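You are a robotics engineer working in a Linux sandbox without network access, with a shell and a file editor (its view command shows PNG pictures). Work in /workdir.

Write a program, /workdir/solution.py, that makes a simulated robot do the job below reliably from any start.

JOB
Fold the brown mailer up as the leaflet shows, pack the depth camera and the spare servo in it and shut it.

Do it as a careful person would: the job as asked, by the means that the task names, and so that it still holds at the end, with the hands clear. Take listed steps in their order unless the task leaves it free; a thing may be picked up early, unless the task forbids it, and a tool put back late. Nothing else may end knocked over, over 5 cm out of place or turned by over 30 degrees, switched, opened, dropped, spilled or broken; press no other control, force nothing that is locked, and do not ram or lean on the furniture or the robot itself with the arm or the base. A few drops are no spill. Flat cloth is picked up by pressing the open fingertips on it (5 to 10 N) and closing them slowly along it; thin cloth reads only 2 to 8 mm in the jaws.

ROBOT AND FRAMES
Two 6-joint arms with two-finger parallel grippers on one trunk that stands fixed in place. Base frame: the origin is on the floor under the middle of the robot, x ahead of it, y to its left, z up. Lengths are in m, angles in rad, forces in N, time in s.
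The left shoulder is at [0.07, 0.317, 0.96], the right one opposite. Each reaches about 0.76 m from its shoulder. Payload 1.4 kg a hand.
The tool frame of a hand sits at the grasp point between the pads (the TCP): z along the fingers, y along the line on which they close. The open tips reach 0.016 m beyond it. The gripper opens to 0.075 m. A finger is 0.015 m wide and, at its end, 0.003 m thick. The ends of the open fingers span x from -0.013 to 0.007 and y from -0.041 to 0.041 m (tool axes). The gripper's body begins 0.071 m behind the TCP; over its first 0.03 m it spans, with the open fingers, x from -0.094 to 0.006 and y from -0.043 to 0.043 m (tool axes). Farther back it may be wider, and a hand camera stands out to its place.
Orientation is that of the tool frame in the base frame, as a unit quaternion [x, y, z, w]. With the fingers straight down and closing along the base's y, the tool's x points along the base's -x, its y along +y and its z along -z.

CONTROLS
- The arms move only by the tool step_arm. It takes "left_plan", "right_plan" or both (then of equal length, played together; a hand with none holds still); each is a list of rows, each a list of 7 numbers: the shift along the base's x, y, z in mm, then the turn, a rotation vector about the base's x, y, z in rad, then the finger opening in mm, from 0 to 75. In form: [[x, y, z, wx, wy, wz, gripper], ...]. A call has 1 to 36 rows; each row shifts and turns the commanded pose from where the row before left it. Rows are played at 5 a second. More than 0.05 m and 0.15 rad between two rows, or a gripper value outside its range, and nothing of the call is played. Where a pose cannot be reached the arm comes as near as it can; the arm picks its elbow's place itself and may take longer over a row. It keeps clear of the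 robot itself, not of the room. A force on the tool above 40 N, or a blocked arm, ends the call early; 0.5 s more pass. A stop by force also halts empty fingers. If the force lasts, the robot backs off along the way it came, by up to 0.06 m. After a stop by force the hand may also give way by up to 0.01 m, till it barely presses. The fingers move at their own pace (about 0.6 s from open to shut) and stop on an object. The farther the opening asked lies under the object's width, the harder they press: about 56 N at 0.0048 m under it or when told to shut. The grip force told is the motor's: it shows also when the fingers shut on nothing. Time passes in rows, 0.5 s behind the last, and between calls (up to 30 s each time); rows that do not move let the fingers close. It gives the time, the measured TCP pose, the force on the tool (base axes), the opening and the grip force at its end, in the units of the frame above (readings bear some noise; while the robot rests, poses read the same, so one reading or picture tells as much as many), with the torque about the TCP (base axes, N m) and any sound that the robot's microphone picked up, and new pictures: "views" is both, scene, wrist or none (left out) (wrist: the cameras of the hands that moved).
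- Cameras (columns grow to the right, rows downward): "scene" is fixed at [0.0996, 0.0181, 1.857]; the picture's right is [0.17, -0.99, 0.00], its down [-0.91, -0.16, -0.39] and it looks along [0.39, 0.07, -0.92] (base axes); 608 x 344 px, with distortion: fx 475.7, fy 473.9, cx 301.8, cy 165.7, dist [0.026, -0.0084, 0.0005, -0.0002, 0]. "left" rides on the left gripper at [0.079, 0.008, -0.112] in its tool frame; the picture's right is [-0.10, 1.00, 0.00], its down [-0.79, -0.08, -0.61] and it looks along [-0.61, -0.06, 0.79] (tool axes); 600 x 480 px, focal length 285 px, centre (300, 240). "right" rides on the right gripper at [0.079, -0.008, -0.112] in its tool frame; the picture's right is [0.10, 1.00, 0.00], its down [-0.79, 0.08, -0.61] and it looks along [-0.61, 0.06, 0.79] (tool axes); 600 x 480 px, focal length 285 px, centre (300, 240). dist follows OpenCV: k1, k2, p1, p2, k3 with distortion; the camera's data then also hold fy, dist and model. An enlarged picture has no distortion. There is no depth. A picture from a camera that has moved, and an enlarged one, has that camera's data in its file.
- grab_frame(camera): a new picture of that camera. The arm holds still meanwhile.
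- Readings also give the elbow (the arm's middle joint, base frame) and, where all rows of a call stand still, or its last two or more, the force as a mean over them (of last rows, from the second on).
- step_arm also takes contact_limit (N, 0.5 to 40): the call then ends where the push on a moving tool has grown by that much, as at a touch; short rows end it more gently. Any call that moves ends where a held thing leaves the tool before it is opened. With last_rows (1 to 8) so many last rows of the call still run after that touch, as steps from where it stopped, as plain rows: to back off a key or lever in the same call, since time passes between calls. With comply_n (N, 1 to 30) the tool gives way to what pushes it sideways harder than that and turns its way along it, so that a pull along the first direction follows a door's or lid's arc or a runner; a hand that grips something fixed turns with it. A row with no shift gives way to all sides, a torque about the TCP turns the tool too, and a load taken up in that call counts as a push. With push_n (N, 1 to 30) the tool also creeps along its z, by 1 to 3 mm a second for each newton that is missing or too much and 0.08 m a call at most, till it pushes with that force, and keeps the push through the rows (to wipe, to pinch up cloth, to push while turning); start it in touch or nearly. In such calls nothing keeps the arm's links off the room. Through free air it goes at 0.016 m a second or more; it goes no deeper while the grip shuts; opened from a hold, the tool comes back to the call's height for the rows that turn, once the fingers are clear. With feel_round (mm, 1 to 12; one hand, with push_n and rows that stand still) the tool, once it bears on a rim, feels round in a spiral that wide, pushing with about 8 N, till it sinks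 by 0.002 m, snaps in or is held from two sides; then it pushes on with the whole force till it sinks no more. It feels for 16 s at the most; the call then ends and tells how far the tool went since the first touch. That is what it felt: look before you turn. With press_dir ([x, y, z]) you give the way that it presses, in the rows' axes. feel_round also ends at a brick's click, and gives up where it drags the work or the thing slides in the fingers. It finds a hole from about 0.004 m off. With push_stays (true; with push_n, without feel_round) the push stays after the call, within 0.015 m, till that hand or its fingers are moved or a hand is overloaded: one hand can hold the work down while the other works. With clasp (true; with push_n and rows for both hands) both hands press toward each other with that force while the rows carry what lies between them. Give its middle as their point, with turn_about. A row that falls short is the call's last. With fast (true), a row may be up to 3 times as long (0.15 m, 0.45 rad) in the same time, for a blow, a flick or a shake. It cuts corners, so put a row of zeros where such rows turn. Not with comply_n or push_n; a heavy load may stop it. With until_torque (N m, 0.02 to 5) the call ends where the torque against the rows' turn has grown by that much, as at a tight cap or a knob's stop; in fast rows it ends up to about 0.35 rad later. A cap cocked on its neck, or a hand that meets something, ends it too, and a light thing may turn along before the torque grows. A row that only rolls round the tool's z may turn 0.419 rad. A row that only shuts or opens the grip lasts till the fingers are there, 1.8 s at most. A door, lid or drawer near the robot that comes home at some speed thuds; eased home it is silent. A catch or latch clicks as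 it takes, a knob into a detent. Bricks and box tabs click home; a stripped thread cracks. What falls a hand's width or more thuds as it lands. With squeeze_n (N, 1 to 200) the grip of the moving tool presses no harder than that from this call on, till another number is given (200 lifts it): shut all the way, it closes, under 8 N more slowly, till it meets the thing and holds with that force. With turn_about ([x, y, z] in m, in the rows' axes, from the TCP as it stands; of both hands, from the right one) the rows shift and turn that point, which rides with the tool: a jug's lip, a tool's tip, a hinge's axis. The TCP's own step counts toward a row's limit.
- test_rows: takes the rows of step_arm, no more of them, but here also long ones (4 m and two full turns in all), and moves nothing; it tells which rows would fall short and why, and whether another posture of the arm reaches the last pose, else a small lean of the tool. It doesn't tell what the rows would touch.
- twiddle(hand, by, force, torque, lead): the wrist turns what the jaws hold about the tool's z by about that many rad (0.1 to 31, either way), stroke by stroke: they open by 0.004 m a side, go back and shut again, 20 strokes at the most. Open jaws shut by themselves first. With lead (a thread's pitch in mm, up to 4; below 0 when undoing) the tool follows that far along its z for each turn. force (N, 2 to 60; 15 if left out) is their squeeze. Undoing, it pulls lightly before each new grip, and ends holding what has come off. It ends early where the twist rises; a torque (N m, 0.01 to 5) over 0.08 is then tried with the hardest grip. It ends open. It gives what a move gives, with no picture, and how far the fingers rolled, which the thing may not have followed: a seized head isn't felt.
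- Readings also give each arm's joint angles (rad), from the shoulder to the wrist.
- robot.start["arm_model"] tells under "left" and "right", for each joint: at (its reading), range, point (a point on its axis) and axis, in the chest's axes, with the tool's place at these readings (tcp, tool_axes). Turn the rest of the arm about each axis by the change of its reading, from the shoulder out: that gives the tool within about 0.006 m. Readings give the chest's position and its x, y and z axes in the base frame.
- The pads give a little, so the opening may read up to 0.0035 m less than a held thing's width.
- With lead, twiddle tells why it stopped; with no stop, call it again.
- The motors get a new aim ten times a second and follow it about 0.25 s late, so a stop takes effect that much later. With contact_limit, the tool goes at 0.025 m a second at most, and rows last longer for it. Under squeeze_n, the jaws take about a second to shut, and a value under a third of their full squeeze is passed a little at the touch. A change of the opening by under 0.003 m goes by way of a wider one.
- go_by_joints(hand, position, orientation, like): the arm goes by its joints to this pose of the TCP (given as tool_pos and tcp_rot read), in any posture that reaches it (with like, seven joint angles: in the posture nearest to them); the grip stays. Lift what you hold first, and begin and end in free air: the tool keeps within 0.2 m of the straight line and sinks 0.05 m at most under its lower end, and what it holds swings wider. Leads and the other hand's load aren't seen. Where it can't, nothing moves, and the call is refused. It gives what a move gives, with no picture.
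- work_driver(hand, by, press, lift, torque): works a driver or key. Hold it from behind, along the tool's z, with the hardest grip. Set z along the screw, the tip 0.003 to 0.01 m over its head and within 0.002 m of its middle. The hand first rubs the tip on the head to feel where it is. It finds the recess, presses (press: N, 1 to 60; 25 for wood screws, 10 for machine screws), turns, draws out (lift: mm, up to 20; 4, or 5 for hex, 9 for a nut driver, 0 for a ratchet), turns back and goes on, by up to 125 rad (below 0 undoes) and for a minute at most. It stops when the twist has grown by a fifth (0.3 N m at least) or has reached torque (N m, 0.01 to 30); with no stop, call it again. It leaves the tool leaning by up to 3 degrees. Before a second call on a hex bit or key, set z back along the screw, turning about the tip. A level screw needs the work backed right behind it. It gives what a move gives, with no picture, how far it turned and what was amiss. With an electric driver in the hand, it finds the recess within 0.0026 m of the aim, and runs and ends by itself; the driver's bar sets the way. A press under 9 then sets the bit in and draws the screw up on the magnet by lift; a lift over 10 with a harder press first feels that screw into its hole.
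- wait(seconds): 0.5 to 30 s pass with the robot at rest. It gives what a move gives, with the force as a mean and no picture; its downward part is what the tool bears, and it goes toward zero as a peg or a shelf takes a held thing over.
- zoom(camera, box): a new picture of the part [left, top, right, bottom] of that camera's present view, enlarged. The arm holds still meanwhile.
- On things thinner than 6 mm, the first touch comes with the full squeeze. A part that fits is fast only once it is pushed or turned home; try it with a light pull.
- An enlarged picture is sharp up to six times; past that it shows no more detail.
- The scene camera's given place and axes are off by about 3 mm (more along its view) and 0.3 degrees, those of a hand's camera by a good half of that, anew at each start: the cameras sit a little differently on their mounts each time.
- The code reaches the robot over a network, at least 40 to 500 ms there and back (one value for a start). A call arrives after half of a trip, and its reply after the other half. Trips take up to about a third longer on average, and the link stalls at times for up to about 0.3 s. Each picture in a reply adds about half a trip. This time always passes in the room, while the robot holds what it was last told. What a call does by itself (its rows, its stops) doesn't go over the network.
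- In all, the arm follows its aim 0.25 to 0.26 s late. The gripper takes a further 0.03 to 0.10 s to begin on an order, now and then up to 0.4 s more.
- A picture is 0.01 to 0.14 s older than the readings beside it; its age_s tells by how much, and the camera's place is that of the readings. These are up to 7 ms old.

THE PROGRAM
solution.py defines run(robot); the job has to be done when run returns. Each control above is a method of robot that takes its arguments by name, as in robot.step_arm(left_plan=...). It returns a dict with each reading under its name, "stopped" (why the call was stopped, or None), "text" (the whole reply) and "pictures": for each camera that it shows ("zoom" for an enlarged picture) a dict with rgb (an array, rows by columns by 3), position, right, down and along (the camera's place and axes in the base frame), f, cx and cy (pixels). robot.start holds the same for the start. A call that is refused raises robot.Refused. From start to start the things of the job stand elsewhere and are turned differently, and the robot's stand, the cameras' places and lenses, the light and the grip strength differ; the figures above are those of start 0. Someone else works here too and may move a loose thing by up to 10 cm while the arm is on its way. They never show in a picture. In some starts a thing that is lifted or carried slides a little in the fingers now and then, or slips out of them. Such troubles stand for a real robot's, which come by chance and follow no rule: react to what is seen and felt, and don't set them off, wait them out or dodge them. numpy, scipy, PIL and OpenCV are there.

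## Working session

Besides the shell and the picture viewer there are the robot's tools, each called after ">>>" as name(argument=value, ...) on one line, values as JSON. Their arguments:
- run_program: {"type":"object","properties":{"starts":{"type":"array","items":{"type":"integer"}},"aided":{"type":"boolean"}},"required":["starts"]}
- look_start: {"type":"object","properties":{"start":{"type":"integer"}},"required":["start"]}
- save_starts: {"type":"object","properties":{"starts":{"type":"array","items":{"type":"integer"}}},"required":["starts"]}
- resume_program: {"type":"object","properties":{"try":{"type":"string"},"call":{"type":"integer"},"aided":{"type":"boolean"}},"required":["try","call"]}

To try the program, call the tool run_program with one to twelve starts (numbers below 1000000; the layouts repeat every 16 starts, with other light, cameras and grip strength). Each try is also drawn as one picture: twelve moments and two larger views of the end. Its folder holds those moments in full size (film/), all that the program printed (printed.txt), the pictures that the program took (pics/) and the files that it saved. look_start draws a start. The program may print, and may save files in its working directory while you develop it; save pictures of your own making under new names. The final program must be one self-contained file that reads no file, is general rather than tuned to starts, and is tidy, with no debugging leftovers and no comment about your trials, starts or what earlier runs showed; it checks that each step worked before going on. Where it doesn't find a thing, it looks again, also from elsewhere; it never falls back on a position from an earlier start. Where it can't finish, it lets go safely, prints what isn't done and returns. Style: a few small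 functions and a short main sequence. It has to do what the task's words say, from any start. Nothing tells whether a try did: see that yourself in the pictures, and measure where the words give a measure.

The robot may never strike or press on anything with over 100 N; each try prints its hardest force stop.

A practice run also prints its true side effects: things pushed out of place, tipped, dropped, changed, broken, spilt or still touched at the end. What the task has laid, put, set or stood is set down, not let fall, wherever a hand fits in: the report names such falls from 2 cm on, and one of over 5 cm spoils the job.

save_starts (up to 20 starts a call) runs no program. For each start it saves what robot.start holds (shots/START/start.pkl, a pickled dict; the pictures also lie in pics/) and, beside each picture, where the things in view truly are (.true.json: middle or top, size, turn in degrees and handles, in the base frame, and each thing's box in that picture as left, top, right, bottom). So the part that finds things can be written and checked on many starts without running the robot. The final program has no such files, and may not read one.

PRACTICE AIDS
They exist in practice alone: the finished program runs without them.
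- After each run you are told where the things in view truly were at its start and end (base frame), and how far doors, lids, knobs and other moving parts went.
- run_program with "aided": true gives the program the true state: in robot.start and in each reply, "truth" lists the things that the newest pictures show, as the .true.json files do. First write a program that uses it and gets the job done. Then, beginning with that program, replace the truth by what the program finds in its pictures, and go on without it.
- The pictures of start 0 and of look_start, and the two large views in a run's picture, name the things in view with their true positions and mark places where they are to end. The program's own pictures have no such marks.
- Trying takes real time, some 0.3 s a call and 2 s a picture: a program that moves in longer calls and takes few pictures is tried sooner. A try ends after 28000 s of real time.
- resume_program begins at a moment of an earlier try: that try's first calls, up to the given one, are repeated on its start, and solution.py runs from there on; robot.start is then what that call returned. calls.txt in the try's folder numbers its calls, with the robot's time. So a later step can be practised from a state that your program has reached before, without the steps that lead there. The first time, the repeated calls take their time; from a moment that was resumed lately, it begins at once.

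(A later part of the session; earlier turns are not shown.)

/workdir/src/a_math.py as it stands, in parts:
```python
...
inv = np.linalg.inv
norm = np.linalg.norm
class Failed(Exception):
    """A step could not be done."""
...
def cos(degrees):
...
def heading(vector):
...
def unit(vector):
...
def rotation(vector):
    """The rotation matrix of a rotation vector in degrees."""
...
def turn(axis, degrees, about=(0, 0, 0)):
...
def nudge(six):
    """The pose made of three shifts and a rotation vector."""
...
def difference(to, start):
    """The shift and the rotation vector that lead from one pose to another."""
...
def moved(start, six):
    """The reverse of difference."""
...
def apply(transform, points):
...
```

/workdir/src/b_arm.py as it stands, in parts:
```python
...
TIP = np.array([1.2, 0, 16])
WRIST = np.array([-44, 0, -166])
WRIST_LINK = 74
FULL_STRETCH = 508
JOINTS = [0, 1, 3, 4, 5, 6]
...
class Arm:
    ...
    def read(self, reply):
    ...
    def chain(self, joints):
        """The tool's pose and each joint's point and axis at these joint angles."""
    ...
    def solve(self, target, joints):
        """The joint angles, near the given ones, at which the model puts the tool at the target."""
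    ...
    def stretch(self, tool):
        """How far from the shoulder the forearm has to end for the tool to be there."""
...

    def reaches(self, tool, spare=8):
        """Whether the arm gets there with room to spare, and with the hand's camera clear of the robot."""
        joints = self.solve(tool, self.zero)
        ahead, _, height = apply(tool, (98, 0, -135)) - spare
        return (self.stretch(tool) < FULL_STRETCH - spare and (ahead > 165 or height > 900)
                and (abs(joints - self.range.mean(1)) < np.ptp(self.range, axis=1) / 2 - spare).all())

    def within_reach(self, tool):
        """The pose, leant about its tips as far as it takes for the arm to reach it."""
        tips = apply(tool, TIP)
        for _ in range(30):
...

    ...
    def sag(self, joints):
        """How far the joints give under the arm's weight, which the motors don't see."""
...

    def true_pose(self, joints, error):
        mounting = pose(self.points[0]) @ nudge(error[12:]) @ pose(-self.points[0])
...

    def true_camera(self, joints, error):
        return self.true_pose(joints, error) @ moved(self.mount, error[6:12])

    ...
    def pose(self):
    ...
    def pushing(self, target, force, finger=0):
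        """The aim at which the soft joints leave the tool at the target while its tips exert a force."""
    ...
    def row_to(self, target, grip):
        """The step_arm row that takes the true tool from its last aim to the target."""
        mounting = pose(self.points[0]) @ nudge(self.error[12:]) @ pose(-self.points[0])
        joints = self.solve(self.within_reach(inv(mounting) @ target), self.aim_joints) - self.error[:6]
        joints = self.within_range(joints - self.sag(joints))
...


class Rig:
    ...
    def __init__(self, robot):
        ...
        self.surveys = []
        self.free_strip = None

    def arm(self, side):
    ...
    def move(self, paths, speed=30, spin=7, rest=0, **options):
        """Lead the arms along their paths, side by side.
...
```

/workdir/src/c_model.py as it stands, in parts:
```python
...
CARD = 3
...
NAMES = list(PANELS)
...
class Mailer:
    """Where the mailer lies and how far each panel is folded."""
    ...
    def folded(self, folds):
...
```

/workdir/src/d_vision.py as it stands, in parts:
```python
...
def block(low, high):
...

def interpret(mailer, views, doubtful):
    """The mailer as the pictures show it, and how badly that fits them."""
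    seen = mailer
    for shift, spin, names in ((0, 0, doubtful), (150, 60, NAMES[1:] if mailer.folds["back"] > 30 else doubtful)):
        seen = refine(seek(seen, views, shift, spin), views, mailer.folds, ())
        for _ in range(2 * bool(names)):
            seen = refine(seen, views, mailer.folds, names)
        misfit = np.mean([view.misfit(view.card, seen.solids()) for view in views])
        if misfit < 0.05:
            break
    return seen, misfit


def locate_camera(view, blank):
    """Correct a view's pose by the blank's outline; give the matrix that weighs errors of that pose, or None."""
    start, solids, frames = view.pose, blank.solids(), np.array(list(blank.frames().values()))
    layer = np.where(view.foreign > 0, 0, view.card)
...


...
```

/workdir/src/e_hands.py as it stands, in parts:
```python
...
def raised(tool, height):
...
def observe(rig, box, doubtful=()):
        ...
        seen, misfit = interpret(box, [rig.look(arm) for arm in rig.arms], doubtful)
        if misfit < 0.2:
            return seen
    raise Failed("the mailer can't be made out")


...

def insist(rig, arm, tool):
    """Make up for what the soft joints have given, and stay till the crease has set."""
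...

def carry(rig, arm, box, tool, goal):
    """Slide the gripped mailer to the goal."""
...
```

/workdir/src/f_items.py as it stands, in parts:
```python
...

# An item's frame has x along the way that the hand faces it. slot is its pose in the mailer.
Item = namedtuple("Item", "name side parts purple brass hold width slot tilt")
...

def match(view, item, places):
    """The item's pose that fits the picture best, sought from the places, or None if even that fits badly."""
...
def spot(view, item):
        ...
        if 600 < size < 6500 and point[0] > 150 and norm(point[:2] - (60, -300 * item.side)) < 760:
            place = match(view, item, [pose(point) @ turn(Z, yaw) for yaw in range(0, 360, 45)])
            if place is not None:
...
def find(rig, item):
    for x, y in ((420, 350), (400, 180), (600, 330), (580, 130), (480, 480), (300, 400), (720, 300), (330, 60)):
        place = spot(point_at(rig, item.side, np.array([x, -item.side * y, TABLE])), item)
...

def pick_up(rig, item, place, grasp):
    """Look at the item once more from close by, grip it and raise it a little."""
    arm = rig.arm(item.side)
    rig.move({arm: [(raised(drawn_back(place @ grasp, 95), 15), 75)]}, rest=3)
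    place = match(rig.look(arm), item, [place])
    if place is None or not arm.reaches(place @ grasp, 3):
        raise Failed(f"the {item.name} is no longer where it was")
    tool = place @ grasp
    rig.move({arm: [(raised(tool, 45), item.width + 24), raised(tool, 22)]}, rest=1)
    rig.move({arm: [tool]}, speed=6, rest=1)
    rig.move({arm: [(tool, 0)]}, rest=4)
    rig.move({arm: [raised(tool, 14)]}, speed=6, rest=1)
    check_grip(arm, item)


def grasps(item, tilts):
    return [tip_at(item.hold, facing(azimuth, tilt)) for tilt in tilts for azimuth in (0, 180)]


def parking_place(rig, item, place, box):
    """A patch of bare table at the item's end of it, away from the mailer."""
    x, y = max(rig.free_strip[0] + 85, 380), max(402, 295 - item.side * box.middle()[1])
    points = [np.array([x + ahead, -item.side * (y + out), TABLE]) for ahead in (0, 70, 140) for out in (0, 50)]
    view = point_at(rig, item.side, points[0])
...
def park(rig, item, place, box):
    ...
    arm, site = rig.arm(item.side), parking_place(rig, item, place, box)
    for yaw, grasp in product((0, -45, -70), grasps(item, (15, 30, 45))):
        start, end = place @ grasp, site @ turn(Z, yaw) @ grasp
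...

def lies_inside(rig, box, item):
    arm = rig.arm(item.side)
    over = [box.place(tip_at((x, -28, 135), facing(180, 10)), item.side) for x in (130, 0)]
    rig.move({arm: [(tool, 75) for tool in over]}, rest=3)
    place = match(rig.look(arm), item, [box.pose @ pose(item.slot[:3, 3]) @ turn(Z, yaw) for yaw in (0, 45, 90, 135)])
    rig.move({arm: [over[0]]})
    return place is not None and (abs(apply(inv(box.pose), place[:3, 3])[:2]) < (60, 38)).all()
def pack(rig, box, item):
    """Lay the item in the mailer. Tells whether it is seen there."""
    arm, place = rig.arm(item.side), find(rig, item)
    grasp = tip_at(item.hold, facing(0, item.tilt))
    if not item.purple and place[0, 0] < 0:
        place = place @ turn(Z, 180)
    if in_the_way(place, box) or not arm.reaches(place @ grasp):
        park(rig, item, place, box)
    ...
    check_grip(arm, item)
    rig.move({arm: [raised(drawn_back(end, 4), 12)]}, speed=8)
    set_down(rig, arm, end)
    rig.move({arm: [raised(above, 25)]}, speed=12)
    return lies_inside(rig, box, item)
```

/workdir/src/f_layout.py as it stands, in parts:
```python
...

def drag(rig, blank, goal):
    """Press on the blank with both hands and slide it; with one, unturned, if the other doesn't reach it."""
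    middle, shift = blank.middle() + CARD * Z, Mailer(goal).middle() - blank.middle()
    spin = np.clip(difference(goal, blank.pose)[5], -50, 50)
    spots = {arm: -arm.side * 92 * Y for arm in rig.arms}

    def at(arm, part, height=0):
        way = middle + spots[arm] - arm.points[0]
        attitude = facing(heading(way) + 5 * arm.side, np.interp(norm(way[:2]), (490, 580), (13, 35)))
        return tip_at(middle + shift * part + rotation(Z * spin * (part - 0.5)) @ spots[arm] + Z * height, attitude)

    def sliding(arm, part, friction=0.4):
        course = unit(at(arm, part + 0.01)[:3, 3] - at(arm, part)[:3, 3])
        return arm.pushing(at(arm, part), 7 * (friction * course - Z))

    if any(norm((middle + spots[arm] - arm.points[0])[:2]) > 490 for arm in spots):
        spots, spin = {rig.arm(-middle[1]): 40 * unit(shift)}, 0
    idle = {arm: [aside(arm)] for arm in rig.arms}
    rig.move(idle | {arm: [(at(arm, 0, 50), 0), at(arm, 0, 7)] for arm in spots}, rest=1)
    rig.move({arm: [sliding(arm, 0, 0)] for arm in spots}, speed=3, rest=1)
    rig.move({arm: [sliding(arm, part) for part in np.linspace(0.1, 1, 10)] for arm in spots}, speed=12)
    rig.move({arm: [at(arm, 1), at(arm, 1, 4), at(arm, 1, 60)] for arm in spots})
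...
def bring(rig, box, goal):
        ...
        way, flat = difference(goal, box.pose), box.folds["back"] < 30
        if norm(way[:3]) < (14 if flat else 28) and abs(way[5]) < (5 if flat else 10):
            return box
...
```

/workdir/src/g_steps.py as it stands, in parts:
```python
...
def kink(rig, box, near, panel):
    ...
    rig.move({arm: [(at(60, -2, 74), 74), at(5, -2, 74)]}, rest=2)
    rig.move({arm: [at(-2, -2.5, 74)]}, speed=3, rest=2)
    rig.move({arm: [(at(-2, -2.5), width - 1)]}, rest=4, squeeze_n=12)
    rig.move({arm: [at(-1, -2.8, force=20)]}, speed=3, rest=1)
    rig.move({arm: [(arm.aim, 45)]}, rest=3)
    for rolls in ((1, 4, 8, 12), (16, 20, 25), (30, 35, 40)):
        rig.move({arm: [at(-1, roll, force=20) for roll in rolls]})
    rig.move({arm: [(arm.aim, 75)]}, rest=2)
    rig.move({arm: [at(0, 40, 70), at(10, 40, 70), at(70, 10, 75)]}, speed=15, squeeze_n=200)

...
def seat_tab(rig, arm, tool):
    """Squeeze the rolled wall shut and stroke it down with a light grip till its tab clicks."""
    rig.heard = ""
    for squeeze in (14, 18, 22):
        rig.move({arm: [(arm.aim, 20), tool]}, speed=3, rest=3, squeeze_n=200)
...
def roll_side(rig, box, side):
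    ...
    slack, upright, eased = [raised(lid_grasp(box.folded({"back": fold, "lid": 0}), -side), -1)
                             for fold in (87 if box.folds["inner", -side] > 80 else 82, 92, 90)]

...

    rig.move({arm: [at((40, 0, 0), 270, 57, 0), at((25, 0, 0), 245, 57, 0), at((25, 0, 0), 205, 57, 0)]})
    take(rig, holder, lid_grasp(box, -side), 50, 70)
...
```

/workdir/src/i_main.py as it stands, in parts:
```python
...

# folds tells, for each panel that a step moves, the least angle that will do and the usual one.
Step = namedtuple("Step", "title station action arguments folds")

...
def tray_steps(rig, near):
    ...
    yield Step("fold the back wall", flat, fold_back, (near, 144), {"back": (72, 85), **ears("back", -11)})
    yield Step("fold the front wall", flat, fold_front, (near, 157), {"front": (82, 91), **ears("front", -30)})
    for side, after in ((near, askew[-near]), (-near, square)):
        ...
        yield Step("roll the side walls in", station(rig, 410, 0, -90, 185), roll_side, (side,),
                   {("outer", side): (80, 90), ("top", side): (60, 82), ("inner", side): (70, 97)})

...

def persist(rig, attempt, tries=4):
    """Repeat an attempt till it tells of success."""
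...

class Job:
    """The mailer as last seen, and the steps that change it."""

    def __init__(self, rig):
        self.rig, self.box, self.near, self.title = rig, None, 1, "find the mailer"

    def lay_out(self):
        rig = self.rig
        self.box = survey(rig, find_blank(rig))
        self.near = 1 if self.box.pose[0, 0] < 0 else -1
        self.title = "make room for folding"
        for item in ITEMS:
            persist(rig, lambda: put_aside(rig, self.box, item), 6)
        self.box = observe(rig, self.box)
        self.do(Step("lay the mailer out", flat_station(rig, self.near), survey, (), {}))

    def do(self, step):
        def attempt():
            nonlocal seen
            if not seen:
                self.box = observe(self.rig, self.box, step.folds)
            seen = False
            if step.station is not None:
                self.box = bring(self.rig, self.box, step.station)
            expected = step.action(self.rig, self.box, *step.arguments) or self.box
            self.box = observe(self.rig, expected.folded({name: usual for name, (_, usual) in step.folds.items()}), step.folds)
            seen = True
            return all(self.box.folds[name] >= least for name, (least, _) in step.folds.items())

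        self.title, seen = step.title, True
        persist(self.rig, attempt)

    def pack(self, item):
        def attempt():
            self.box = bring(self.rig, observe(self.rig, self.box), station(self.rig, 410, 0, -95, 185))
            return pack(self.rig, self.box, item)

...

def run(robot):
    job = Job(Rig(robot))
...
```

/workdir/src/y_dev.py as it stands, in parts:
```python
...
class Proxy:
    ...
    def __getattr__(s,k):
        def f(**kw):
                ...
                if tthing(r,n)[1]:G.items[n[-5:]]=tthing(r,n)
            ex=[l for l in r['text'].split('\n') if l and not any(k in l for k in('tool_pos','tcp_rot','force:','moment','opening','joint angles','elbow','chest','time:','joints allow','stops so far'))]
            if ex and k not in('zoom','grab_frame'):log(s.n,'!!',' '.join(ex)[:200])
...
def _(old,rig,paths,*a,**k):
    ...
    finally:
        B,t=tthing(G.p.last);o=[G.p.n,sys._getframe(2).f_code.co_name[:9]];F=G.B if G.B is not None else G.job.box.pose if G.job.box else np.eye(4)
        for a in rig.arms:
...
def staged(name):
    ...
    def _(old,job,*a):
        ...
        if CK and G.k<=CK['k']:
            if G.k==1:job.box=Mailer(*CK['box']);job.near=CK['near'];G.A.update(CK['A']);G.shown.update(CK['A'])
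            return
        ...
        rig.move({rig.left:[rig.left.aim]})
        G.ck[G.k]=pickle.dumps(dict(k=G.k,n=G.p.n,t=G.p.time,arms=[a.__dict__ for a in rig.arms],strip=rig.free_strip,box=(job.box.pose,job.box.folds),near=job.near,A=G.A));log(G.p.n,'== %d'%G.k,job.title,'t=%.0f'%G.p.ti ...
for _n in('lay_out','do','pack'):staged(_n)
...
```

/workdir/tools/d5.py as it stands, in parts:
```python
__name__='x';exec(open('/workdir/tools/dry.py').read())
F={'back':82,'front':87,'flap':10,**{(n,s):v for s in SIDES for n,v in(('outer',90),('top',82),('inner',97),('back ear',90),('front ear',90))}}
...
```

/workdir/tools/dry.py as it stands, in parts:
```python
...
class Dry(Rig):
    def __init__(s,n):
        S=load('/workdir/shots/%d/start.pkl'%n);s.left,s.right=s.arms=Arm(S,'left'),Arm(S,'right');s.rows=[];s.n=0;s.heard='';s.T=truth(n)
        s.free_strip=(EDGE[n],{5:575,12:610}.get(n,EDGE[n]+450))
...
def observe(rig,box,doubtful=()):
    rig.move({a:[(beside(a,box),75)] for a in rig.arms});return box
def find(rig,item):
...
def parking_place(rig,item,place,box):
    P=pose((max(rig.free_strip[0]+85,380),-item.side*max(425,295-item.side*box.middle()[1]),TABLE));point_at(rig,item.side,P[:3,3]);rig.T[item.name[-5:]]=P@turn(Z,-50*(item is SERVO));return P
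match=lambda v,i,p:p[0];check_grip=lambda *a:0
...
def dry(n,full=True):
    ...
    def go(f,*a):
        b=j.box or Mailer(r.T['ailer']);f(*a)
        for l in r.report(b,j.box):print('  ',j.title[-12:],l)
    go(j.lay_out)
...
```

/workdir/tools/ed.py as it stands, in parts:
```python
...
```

View /workdir/v/a.png

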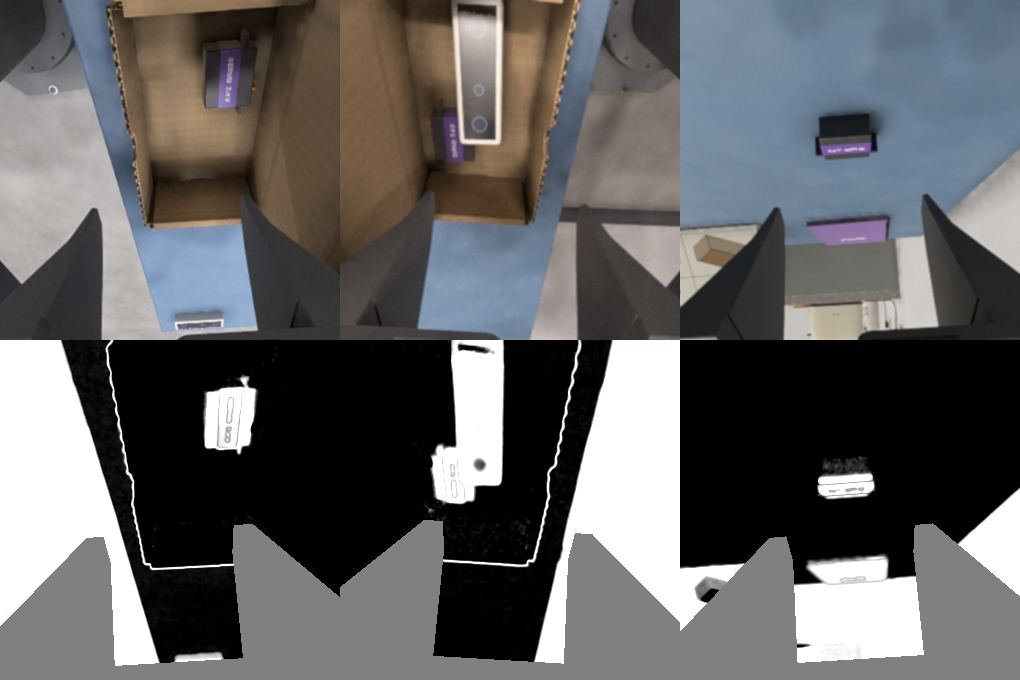

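```bash
cd /workdir && python3 - <<'EOF'
import sys;sys.path.insert(0,'tools')
from ed import ed
ed('b_arm',
('    def reaches(','    def within_reach'),'''    def reaches(self, tool, spare=8):
        """Whether the arm gets there with room to spare, clear of the robot and of a wall at the table's end."""
        tool = inv(self.mounting(self.error)) @ tool
        joints = self.solve(tool, self.zero)
        tips, wrist, camera = apply(tool, (TIP, WRIST, CAMERA_BACK))
        return (self.stretch(tool) < FULL_STRETCH - spare and (camera[0] > 165 + spare or camera[2] > 900 + spare)
                and max(abs(wrist[1]) + 75, abs(camera[1]) + 20) < max(540 - spare, abs(tips[1]) + 110)
                and (abs(joints - self.range.mean(1)) < np.ptp(self.range, axis=1) / 2 - spare).all())

''',
'WRIST_LINK = 74\n','CAMERA_BACK = np.array([98, 0, -135])\nWRIST_LINK = 74\n',
('    def true_pose(','    def true_camera'),'''    def mounting(self, error):
        return pose(self.points[0]) @ nudge(error[12:]) @ pose(-self.points[0])

    def true_pose(self, joints, error):
        return self.mounting(error) @ self.chain(joints + error[:6] + self.sag(joints))[0]

''',
'''        mounting = pose(self.points[0]) @ nudge(self.error[12:]) @ pose(-self.points[0])
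        joints = self.solve(self.within_reach(inv(mounting) @ target)''','''        joints = self.solve(self.within_reach(inv(self.mounting(self.error)) @ target)''',
'        self.free_strip = None\n','        self.free_strip = self.box = None\n')
ed('d_vision',('def interpret(','def locate_camera'),'''def interpret(mailer, views, doubtful):
    """The mailer as the pictures show it, and how badly that fits them. The search widens till it fits well."""
    anything = NAMES[1:] if mailer.folds["back"] > 30 else doubtful
    best = mailer, 1
    for shift, spin, names in ((0, 0, doubtful), (200, 180, doubtful), (0, 0, anything)):
        seen = seek(best[0], views, shift, spin)
        for scanned in ((), names, names):
            seen = refine(seen, views, mailer.folds, scanned)
        misfit = np.mean([view.misfit(view.card, seen.solids()) for view in views])
        best = min(best, (seen, misfit), key=lambda result: result[1])
        if misfit < 0.05:
            break
    return best


''')
ed('e_hands',
'''        if misfit < 0.2:
            return seen
''','''        if misfit < 0.15:
            rig.box = seen
            return seen
''',
('def insist(','def carry'),'''def insist(rig, arm, tool, rests=(1, 1, 15)):
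    """Make up for what the soft joints have given; at the end, stay till the crease has set."""
    for rest in rests:
        lag = difference(tool, arm.pose)
        rig.move({arm: [moved(arm.aim, lag * min(1, 6 / norm(lag[:3])))]}, speed=4, rest=rest)


''')
ed('f_items',
('# An item','def match'),'''# An item's frame has x along the way that the hand faces it. It is gripped at hold, or up to slack nearer.
# slot is its pose in the mailer; tilt and yaw are those of the hand and of the mailer while it is laid there.
Item = namedtuple("Item", "name side parts purple brass hold slack width slot tilt yaw")
SERVO = Item("servo", -1, [block((-18.5, -20, 0), (16.5, 20, 20)), block((7, -27, 1), (10, 27, 19))],
             [block((-9.5, -20, 0), (5.5, 20, 20))], [block((17, -12, 7), (22, -6, 13))],
             (-9, 0, 7), 0, 40, pose((-24, 29, CARD)) @ turn(Z, 90), 45, -95)
CAMERA = Item("depth camera", 1, [block((-45, -16, 0), (45, 16, 18))], [], [],
              (0, 0, 8), 28, 32, pose((16, -16, CARD + 1)) @ turn(Z, 180), 12, -132)
ITEMS = (SERVO, CAMERA)


''',
'(480, 480), (300, 400), (720, 300)','(520, 430), (300, 400), (720, 300)',
('def pick_up(','def parking_place'),'''def pick_up(rig, item, place, grasp):
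    """Look at the item once more from close above, grip it and raise it a little."""
    arm, tool = rig.arm(item.side), place @ grasp
    rig.move({arm: [(drawn_back(tip_at(place[:3, 3], facing(heading(tool[:, 2]), 15)), 125), 75)]}, rest=3)
    place = match(rig.look(arm), item, [place])
    if place is None or not arm.reaches(place @ grasp, 3):
        raise Failed(f"the {item.name} is no longer where it was")
    tool = place @ grasp
    rig.move({arm: [(raised(tool, 45), item.width + 24), raised(tool, 22)]}, rest=1)
    rig.move({arm: [tool]}, speed=6, rest=1)
    insist(rig, arm, tool, [1])
    rig.move({arm: [(arm.aim, 0)]}, rest=4)
    rig.move({arm: [raised(tool, 16)]}, speed=6, rest=1)
    check_grip(arm, item)


def grasps(item):
    return [tip_at(item.hold - X * cos(azimuth) * nearer, facing(azimuth, tilt))
            for tilt, nearer in ((15, 0), (7, 0), (30, 0), (45, 0), (48, item.slack)) for azimuth in (0, 180)]


''',
'for ahead in (0, 70, 140) for out in (0, 50)]','for ahead in (0, 70, 140) for out in (0, -12)]',
'grasps(item, (15, 30, 45))','grasps(item)',
('def lies_inside(','    place = match'),'''def lies_inside(rig, box, item):
    arm = rig.arm(item.side)
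    over = [box.place(tip_at((x, -46, 145), facing(180, 10)), item.side) for x in (130, 35)]
    rig.move({arm: [(over[0], 75)], rig.arm(-item.side): [aside(rig.arm(-item.side))]})
    rig.move({arm: [over[1]]}, rest=3)
''',
'''    arm, place = rig.arm(item.side), find(rig, item)
    grasp = tip_at(item.hold''','''    try:
        arm, place = rig.arm(item.side), find(rig, item)
    except Failed:
        return lies_inside(rig, box, item)
    grasp = tip_at(item.hold''',
'''    rig.move({arm: [raised(drawn_back(end, 4), 12)]}, speed=8)
''','''    rig.move({arm: [raised(drawn_back(end, 4), 22)]}, speed=8, rest=1)
''',
'''    return lies_inside(rig, box, item)
''','''    return lies_inside(rig, box, item)
''')
s=open('src/f_items.py').read();i=s.rindex('lies_inside(rig, box, item)');open('src/f_items.py','w').write(s[:i]+'lies_inside(rig, observe(rig, box), item)\n')
ed('f_layout',('def drag(','    if any(norm('),'''def drag(rig, blank, goal):
    """Press on the blank with both hands and slide it; with one, unturned, if the other doesn't reach it.

    Pressed down, the blank turns only while it slides, so a short way is lengthened by a detour.
    """
    middle, shift = blank.middle() + CARD * Z, Mailer(goal).middle() - blank.middle()
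    spin = np.clip(difference(goal, blank.pose)[5], -50, 50)
    spots = {arm: -arm.side * 92 * Y for arm in rig.arms}
    detour = Y * np.copysign(max(0, 55 - norm(shift) / 4), shift[1])

    def at(arm, part, height=0):
        way = middle + spots[arm] - arm.points[0]
        attitude = facing(heading(way) + 5 * arm.side, np.interp(norm(way[:2]), (490, 580), (13, 35)))
        centre = middle + shift * part + detour * (1 - abs(2 * part - 1))
        return tip_at(centre + rotation(Z * spin * (part - 0.5)) @ spots[arm] + Z * height, attitude)

    def sliding(arm, part, friction=0.65):
        course = unit(at(arm, part)[:3, 3] - at(arm, part - 0.01)[:3, 3])
        return arm.pushing(at(arm, part), 7 * (friction * course - Z))

''','(5 if flat else 10)','(6 if flat else 10)')
ed('g_steps',
'at(-2, -2.5, 74)','at(-2, -3, 74)','at(-2, -2.5), width','at(-2, -3), width','at(-1, -2.8, force=20)','at(-1, -3.8, force=20)',
'((1, 4, 8, 12), (16, 20, 25), (30, 35, 40))','((-2, 1, 4, 8, 12), (16, 20, 25), (30, 35))',
'[at(0, 40, 70), at(10, 40, 70)','[at(0, 35, 70), at(10, 35, 70)',
'''    rig.heard = ""
    for squeeze''','''    for squeeze''',
'box.folds["inner", -side] > 80','box.folds["outer", -side] > 80',
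'''    rig.move({arm: [at((40, 0, 0), 270''','''    rig.heard = ""
    rig.move({arm: [at((40, 0, 0), 270''')
ed('i_main',
'''# folds tells, for each panel that a step moves, the least angle that will do and the usual one.
''','''# folds tells, for each panel that a step moves, the least angle that will do (None if hidden) and the usual one.
''',
'(near, 157), {"front": (82, 91), **ears("front", -30)}','(near, 164), {"front": (82, 88), **ears("front", -20)}',
'{("outer", side): (80, 90), ("top", side): (60, 82), ("inner", side): (70, 97)})','''{"back": (70, 88), ("outer", side): (84, 90), ("top", side): (None, 83), ("inner", side): (None, 97),
                    ("back ear", side): (None, 90), ("front ear", side): (None, 90)})''',
'def persist(rig, attempt, tries=4)','def persist(rig, attempt, tries=4)',
('class Job:','def run('),'''class Job:
    """Does the steps, and knows which one it is at."""

    def __init__(self, rig):
        self.rig, self.near, self.title = rig, 1, "find the mailer"

    def lay_out(self):
        rig = self.rig
        self.near = 1 if survey(rig, find_blank(rig)).pose[0, 0] < 0 else -1
        self.title = "make room for folding"
        for item in ITEMS:
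            persist(rig, lambda: put_aside(rig, rig.box, item), 6)
        observe(rig, rig.box)
        self.do(Step("lay the mailer out", flat_station(rig, self.near), survey, (), {}))

    def do(self, step):
        def attempt():
            nonlocal seen
            box, seen = rig.box if seen else observe(rig, rig.box, wanted), False
            if step.station is not None:
                box = bring(rig, box, step.station)
            box = step.action(rig, box, *step.arguments) or box
            box, seen = observe(rig, box.folded({name: usual for name, (_, usual) in step.folds.items()}), wanted), True
            return all(box.folds[name] >= least for name, least in wanted.items())

        rig, self.title, seen = self.rig, step.title, True
        wanted = {name: least for name, (least, _) in step.folds.items() if least is not None}
        persist(rig, attempt)

    def pack(self, item):
        rig, self.title = self.rig, f"pack the {item.name}"
        goal = station(rig, 410, 0, item.yaw, 185)
        persist(rig, lambda: pack(rig, bring(rig, observe(rig, rig.box), goal), item), 7)


''')
ed('y_dev',"G.job.box.pose if G.job.box else","rig.box.pose if rig.box else","job.box=Mailer","rig.box=Mailer","(job.box.pose,job.box.folds)","(rig.box.pose,rig.box.folds)","'stops so far'","'stops so far','hardest press'")
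ed('tools/dry.py',"b=j.box or","b=r.box or","r.report(b,j.box)","r.report(b,r.box)","s.rows=[];s.n=0;","s.rows=[];s.box=None;s.n=0;","for a in rig.arms});return box","for a in rig.arms});rig.box=box;return box","max(425,","max(402,","turn(Z,-50*(item is SERVO))","turn(Z,0)")
EOF
python3 tools/dry.py 5f 2f 0 1 3 4 6 7 8 9 10 11 12 13 14 15 2>&1 | grep -v "lid's wings" | tail -60
```

```text
layout 5
   e front wall fold_front:72[8] arms@3=-0
   e front wall fold_front:74[15] arms@13=-1
   old the ears fold_ear:89[19] Lbody@10=-6
   old the ears fold_ear:89[19] Rbody@11=-4
   depth camera pack:161[15] Rbase@9=-3 R(wing,1)@8=-0
   depth camera observe:31[7] Rflap@5=-1
   he tuck flap fold_flap:46[11] arms@8=0
   he tuck flap carry:117[16] Rbody@0=-8
layout 2
   e mailer out find_blank:46[10] Lbase@4=-1
   e mailer out pick_up:74[14] Rreach@3=-50
   e mailer out pick_up:79[7] Rreach@6=-38
   e front wall fold_front:68[20] Rreach@0=-1
   e side walls take:96[9] Lreach@4=-3
   depth camera pack:161[16] R(wing,1)@8=-1
   depth camera observe:31[7] Rlid@4=-3 Rflap@4=-1
   he tuck flap fold_flap:46[11] arms@8=0
layout 0
  survey lr lr r r lr lr lr 
layout 1
layout 3
layout 4
layout 6
layout 7
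layout 8
layout 9
layout 10
layout 11
   e mailer out find_blank:46[10] Rbase@4=-1
layout 12
   e mailer out drag:69[10] Rbody@0=-1
   e mailer out drag:70[4] Rbody@0=-5
layout 13
layout 14
layout 15
  survey lr lr r lr lr lr lr 
```

```bash
cd /workdir && python3 - <<'EOF'
import sys;sys.path.insert(0,'tools')
from ed import ed
ed('b_arm','''        for _ in range(30):
            if self.stretch''','''        for _ in range(40):
            if self.stretch''')
ed('f_items','(item.side * 160, -15, 0)','(item.side * 160, -25, 0)','rig.move({arm: [raised(above, 25)]}, speed=12)','rig.move({arm: [raised(above, 25)]}, speed=12)\n    rig.move({arm: [raised(outside, 110)]})')
EOF
python3 tools/dry.py 5f 2f 2>&1 | grep -E "camera|servo"; python3 tools/build.py 17 2
```

```text
   depth camera pack:161[16] Rbase@10=-5
```

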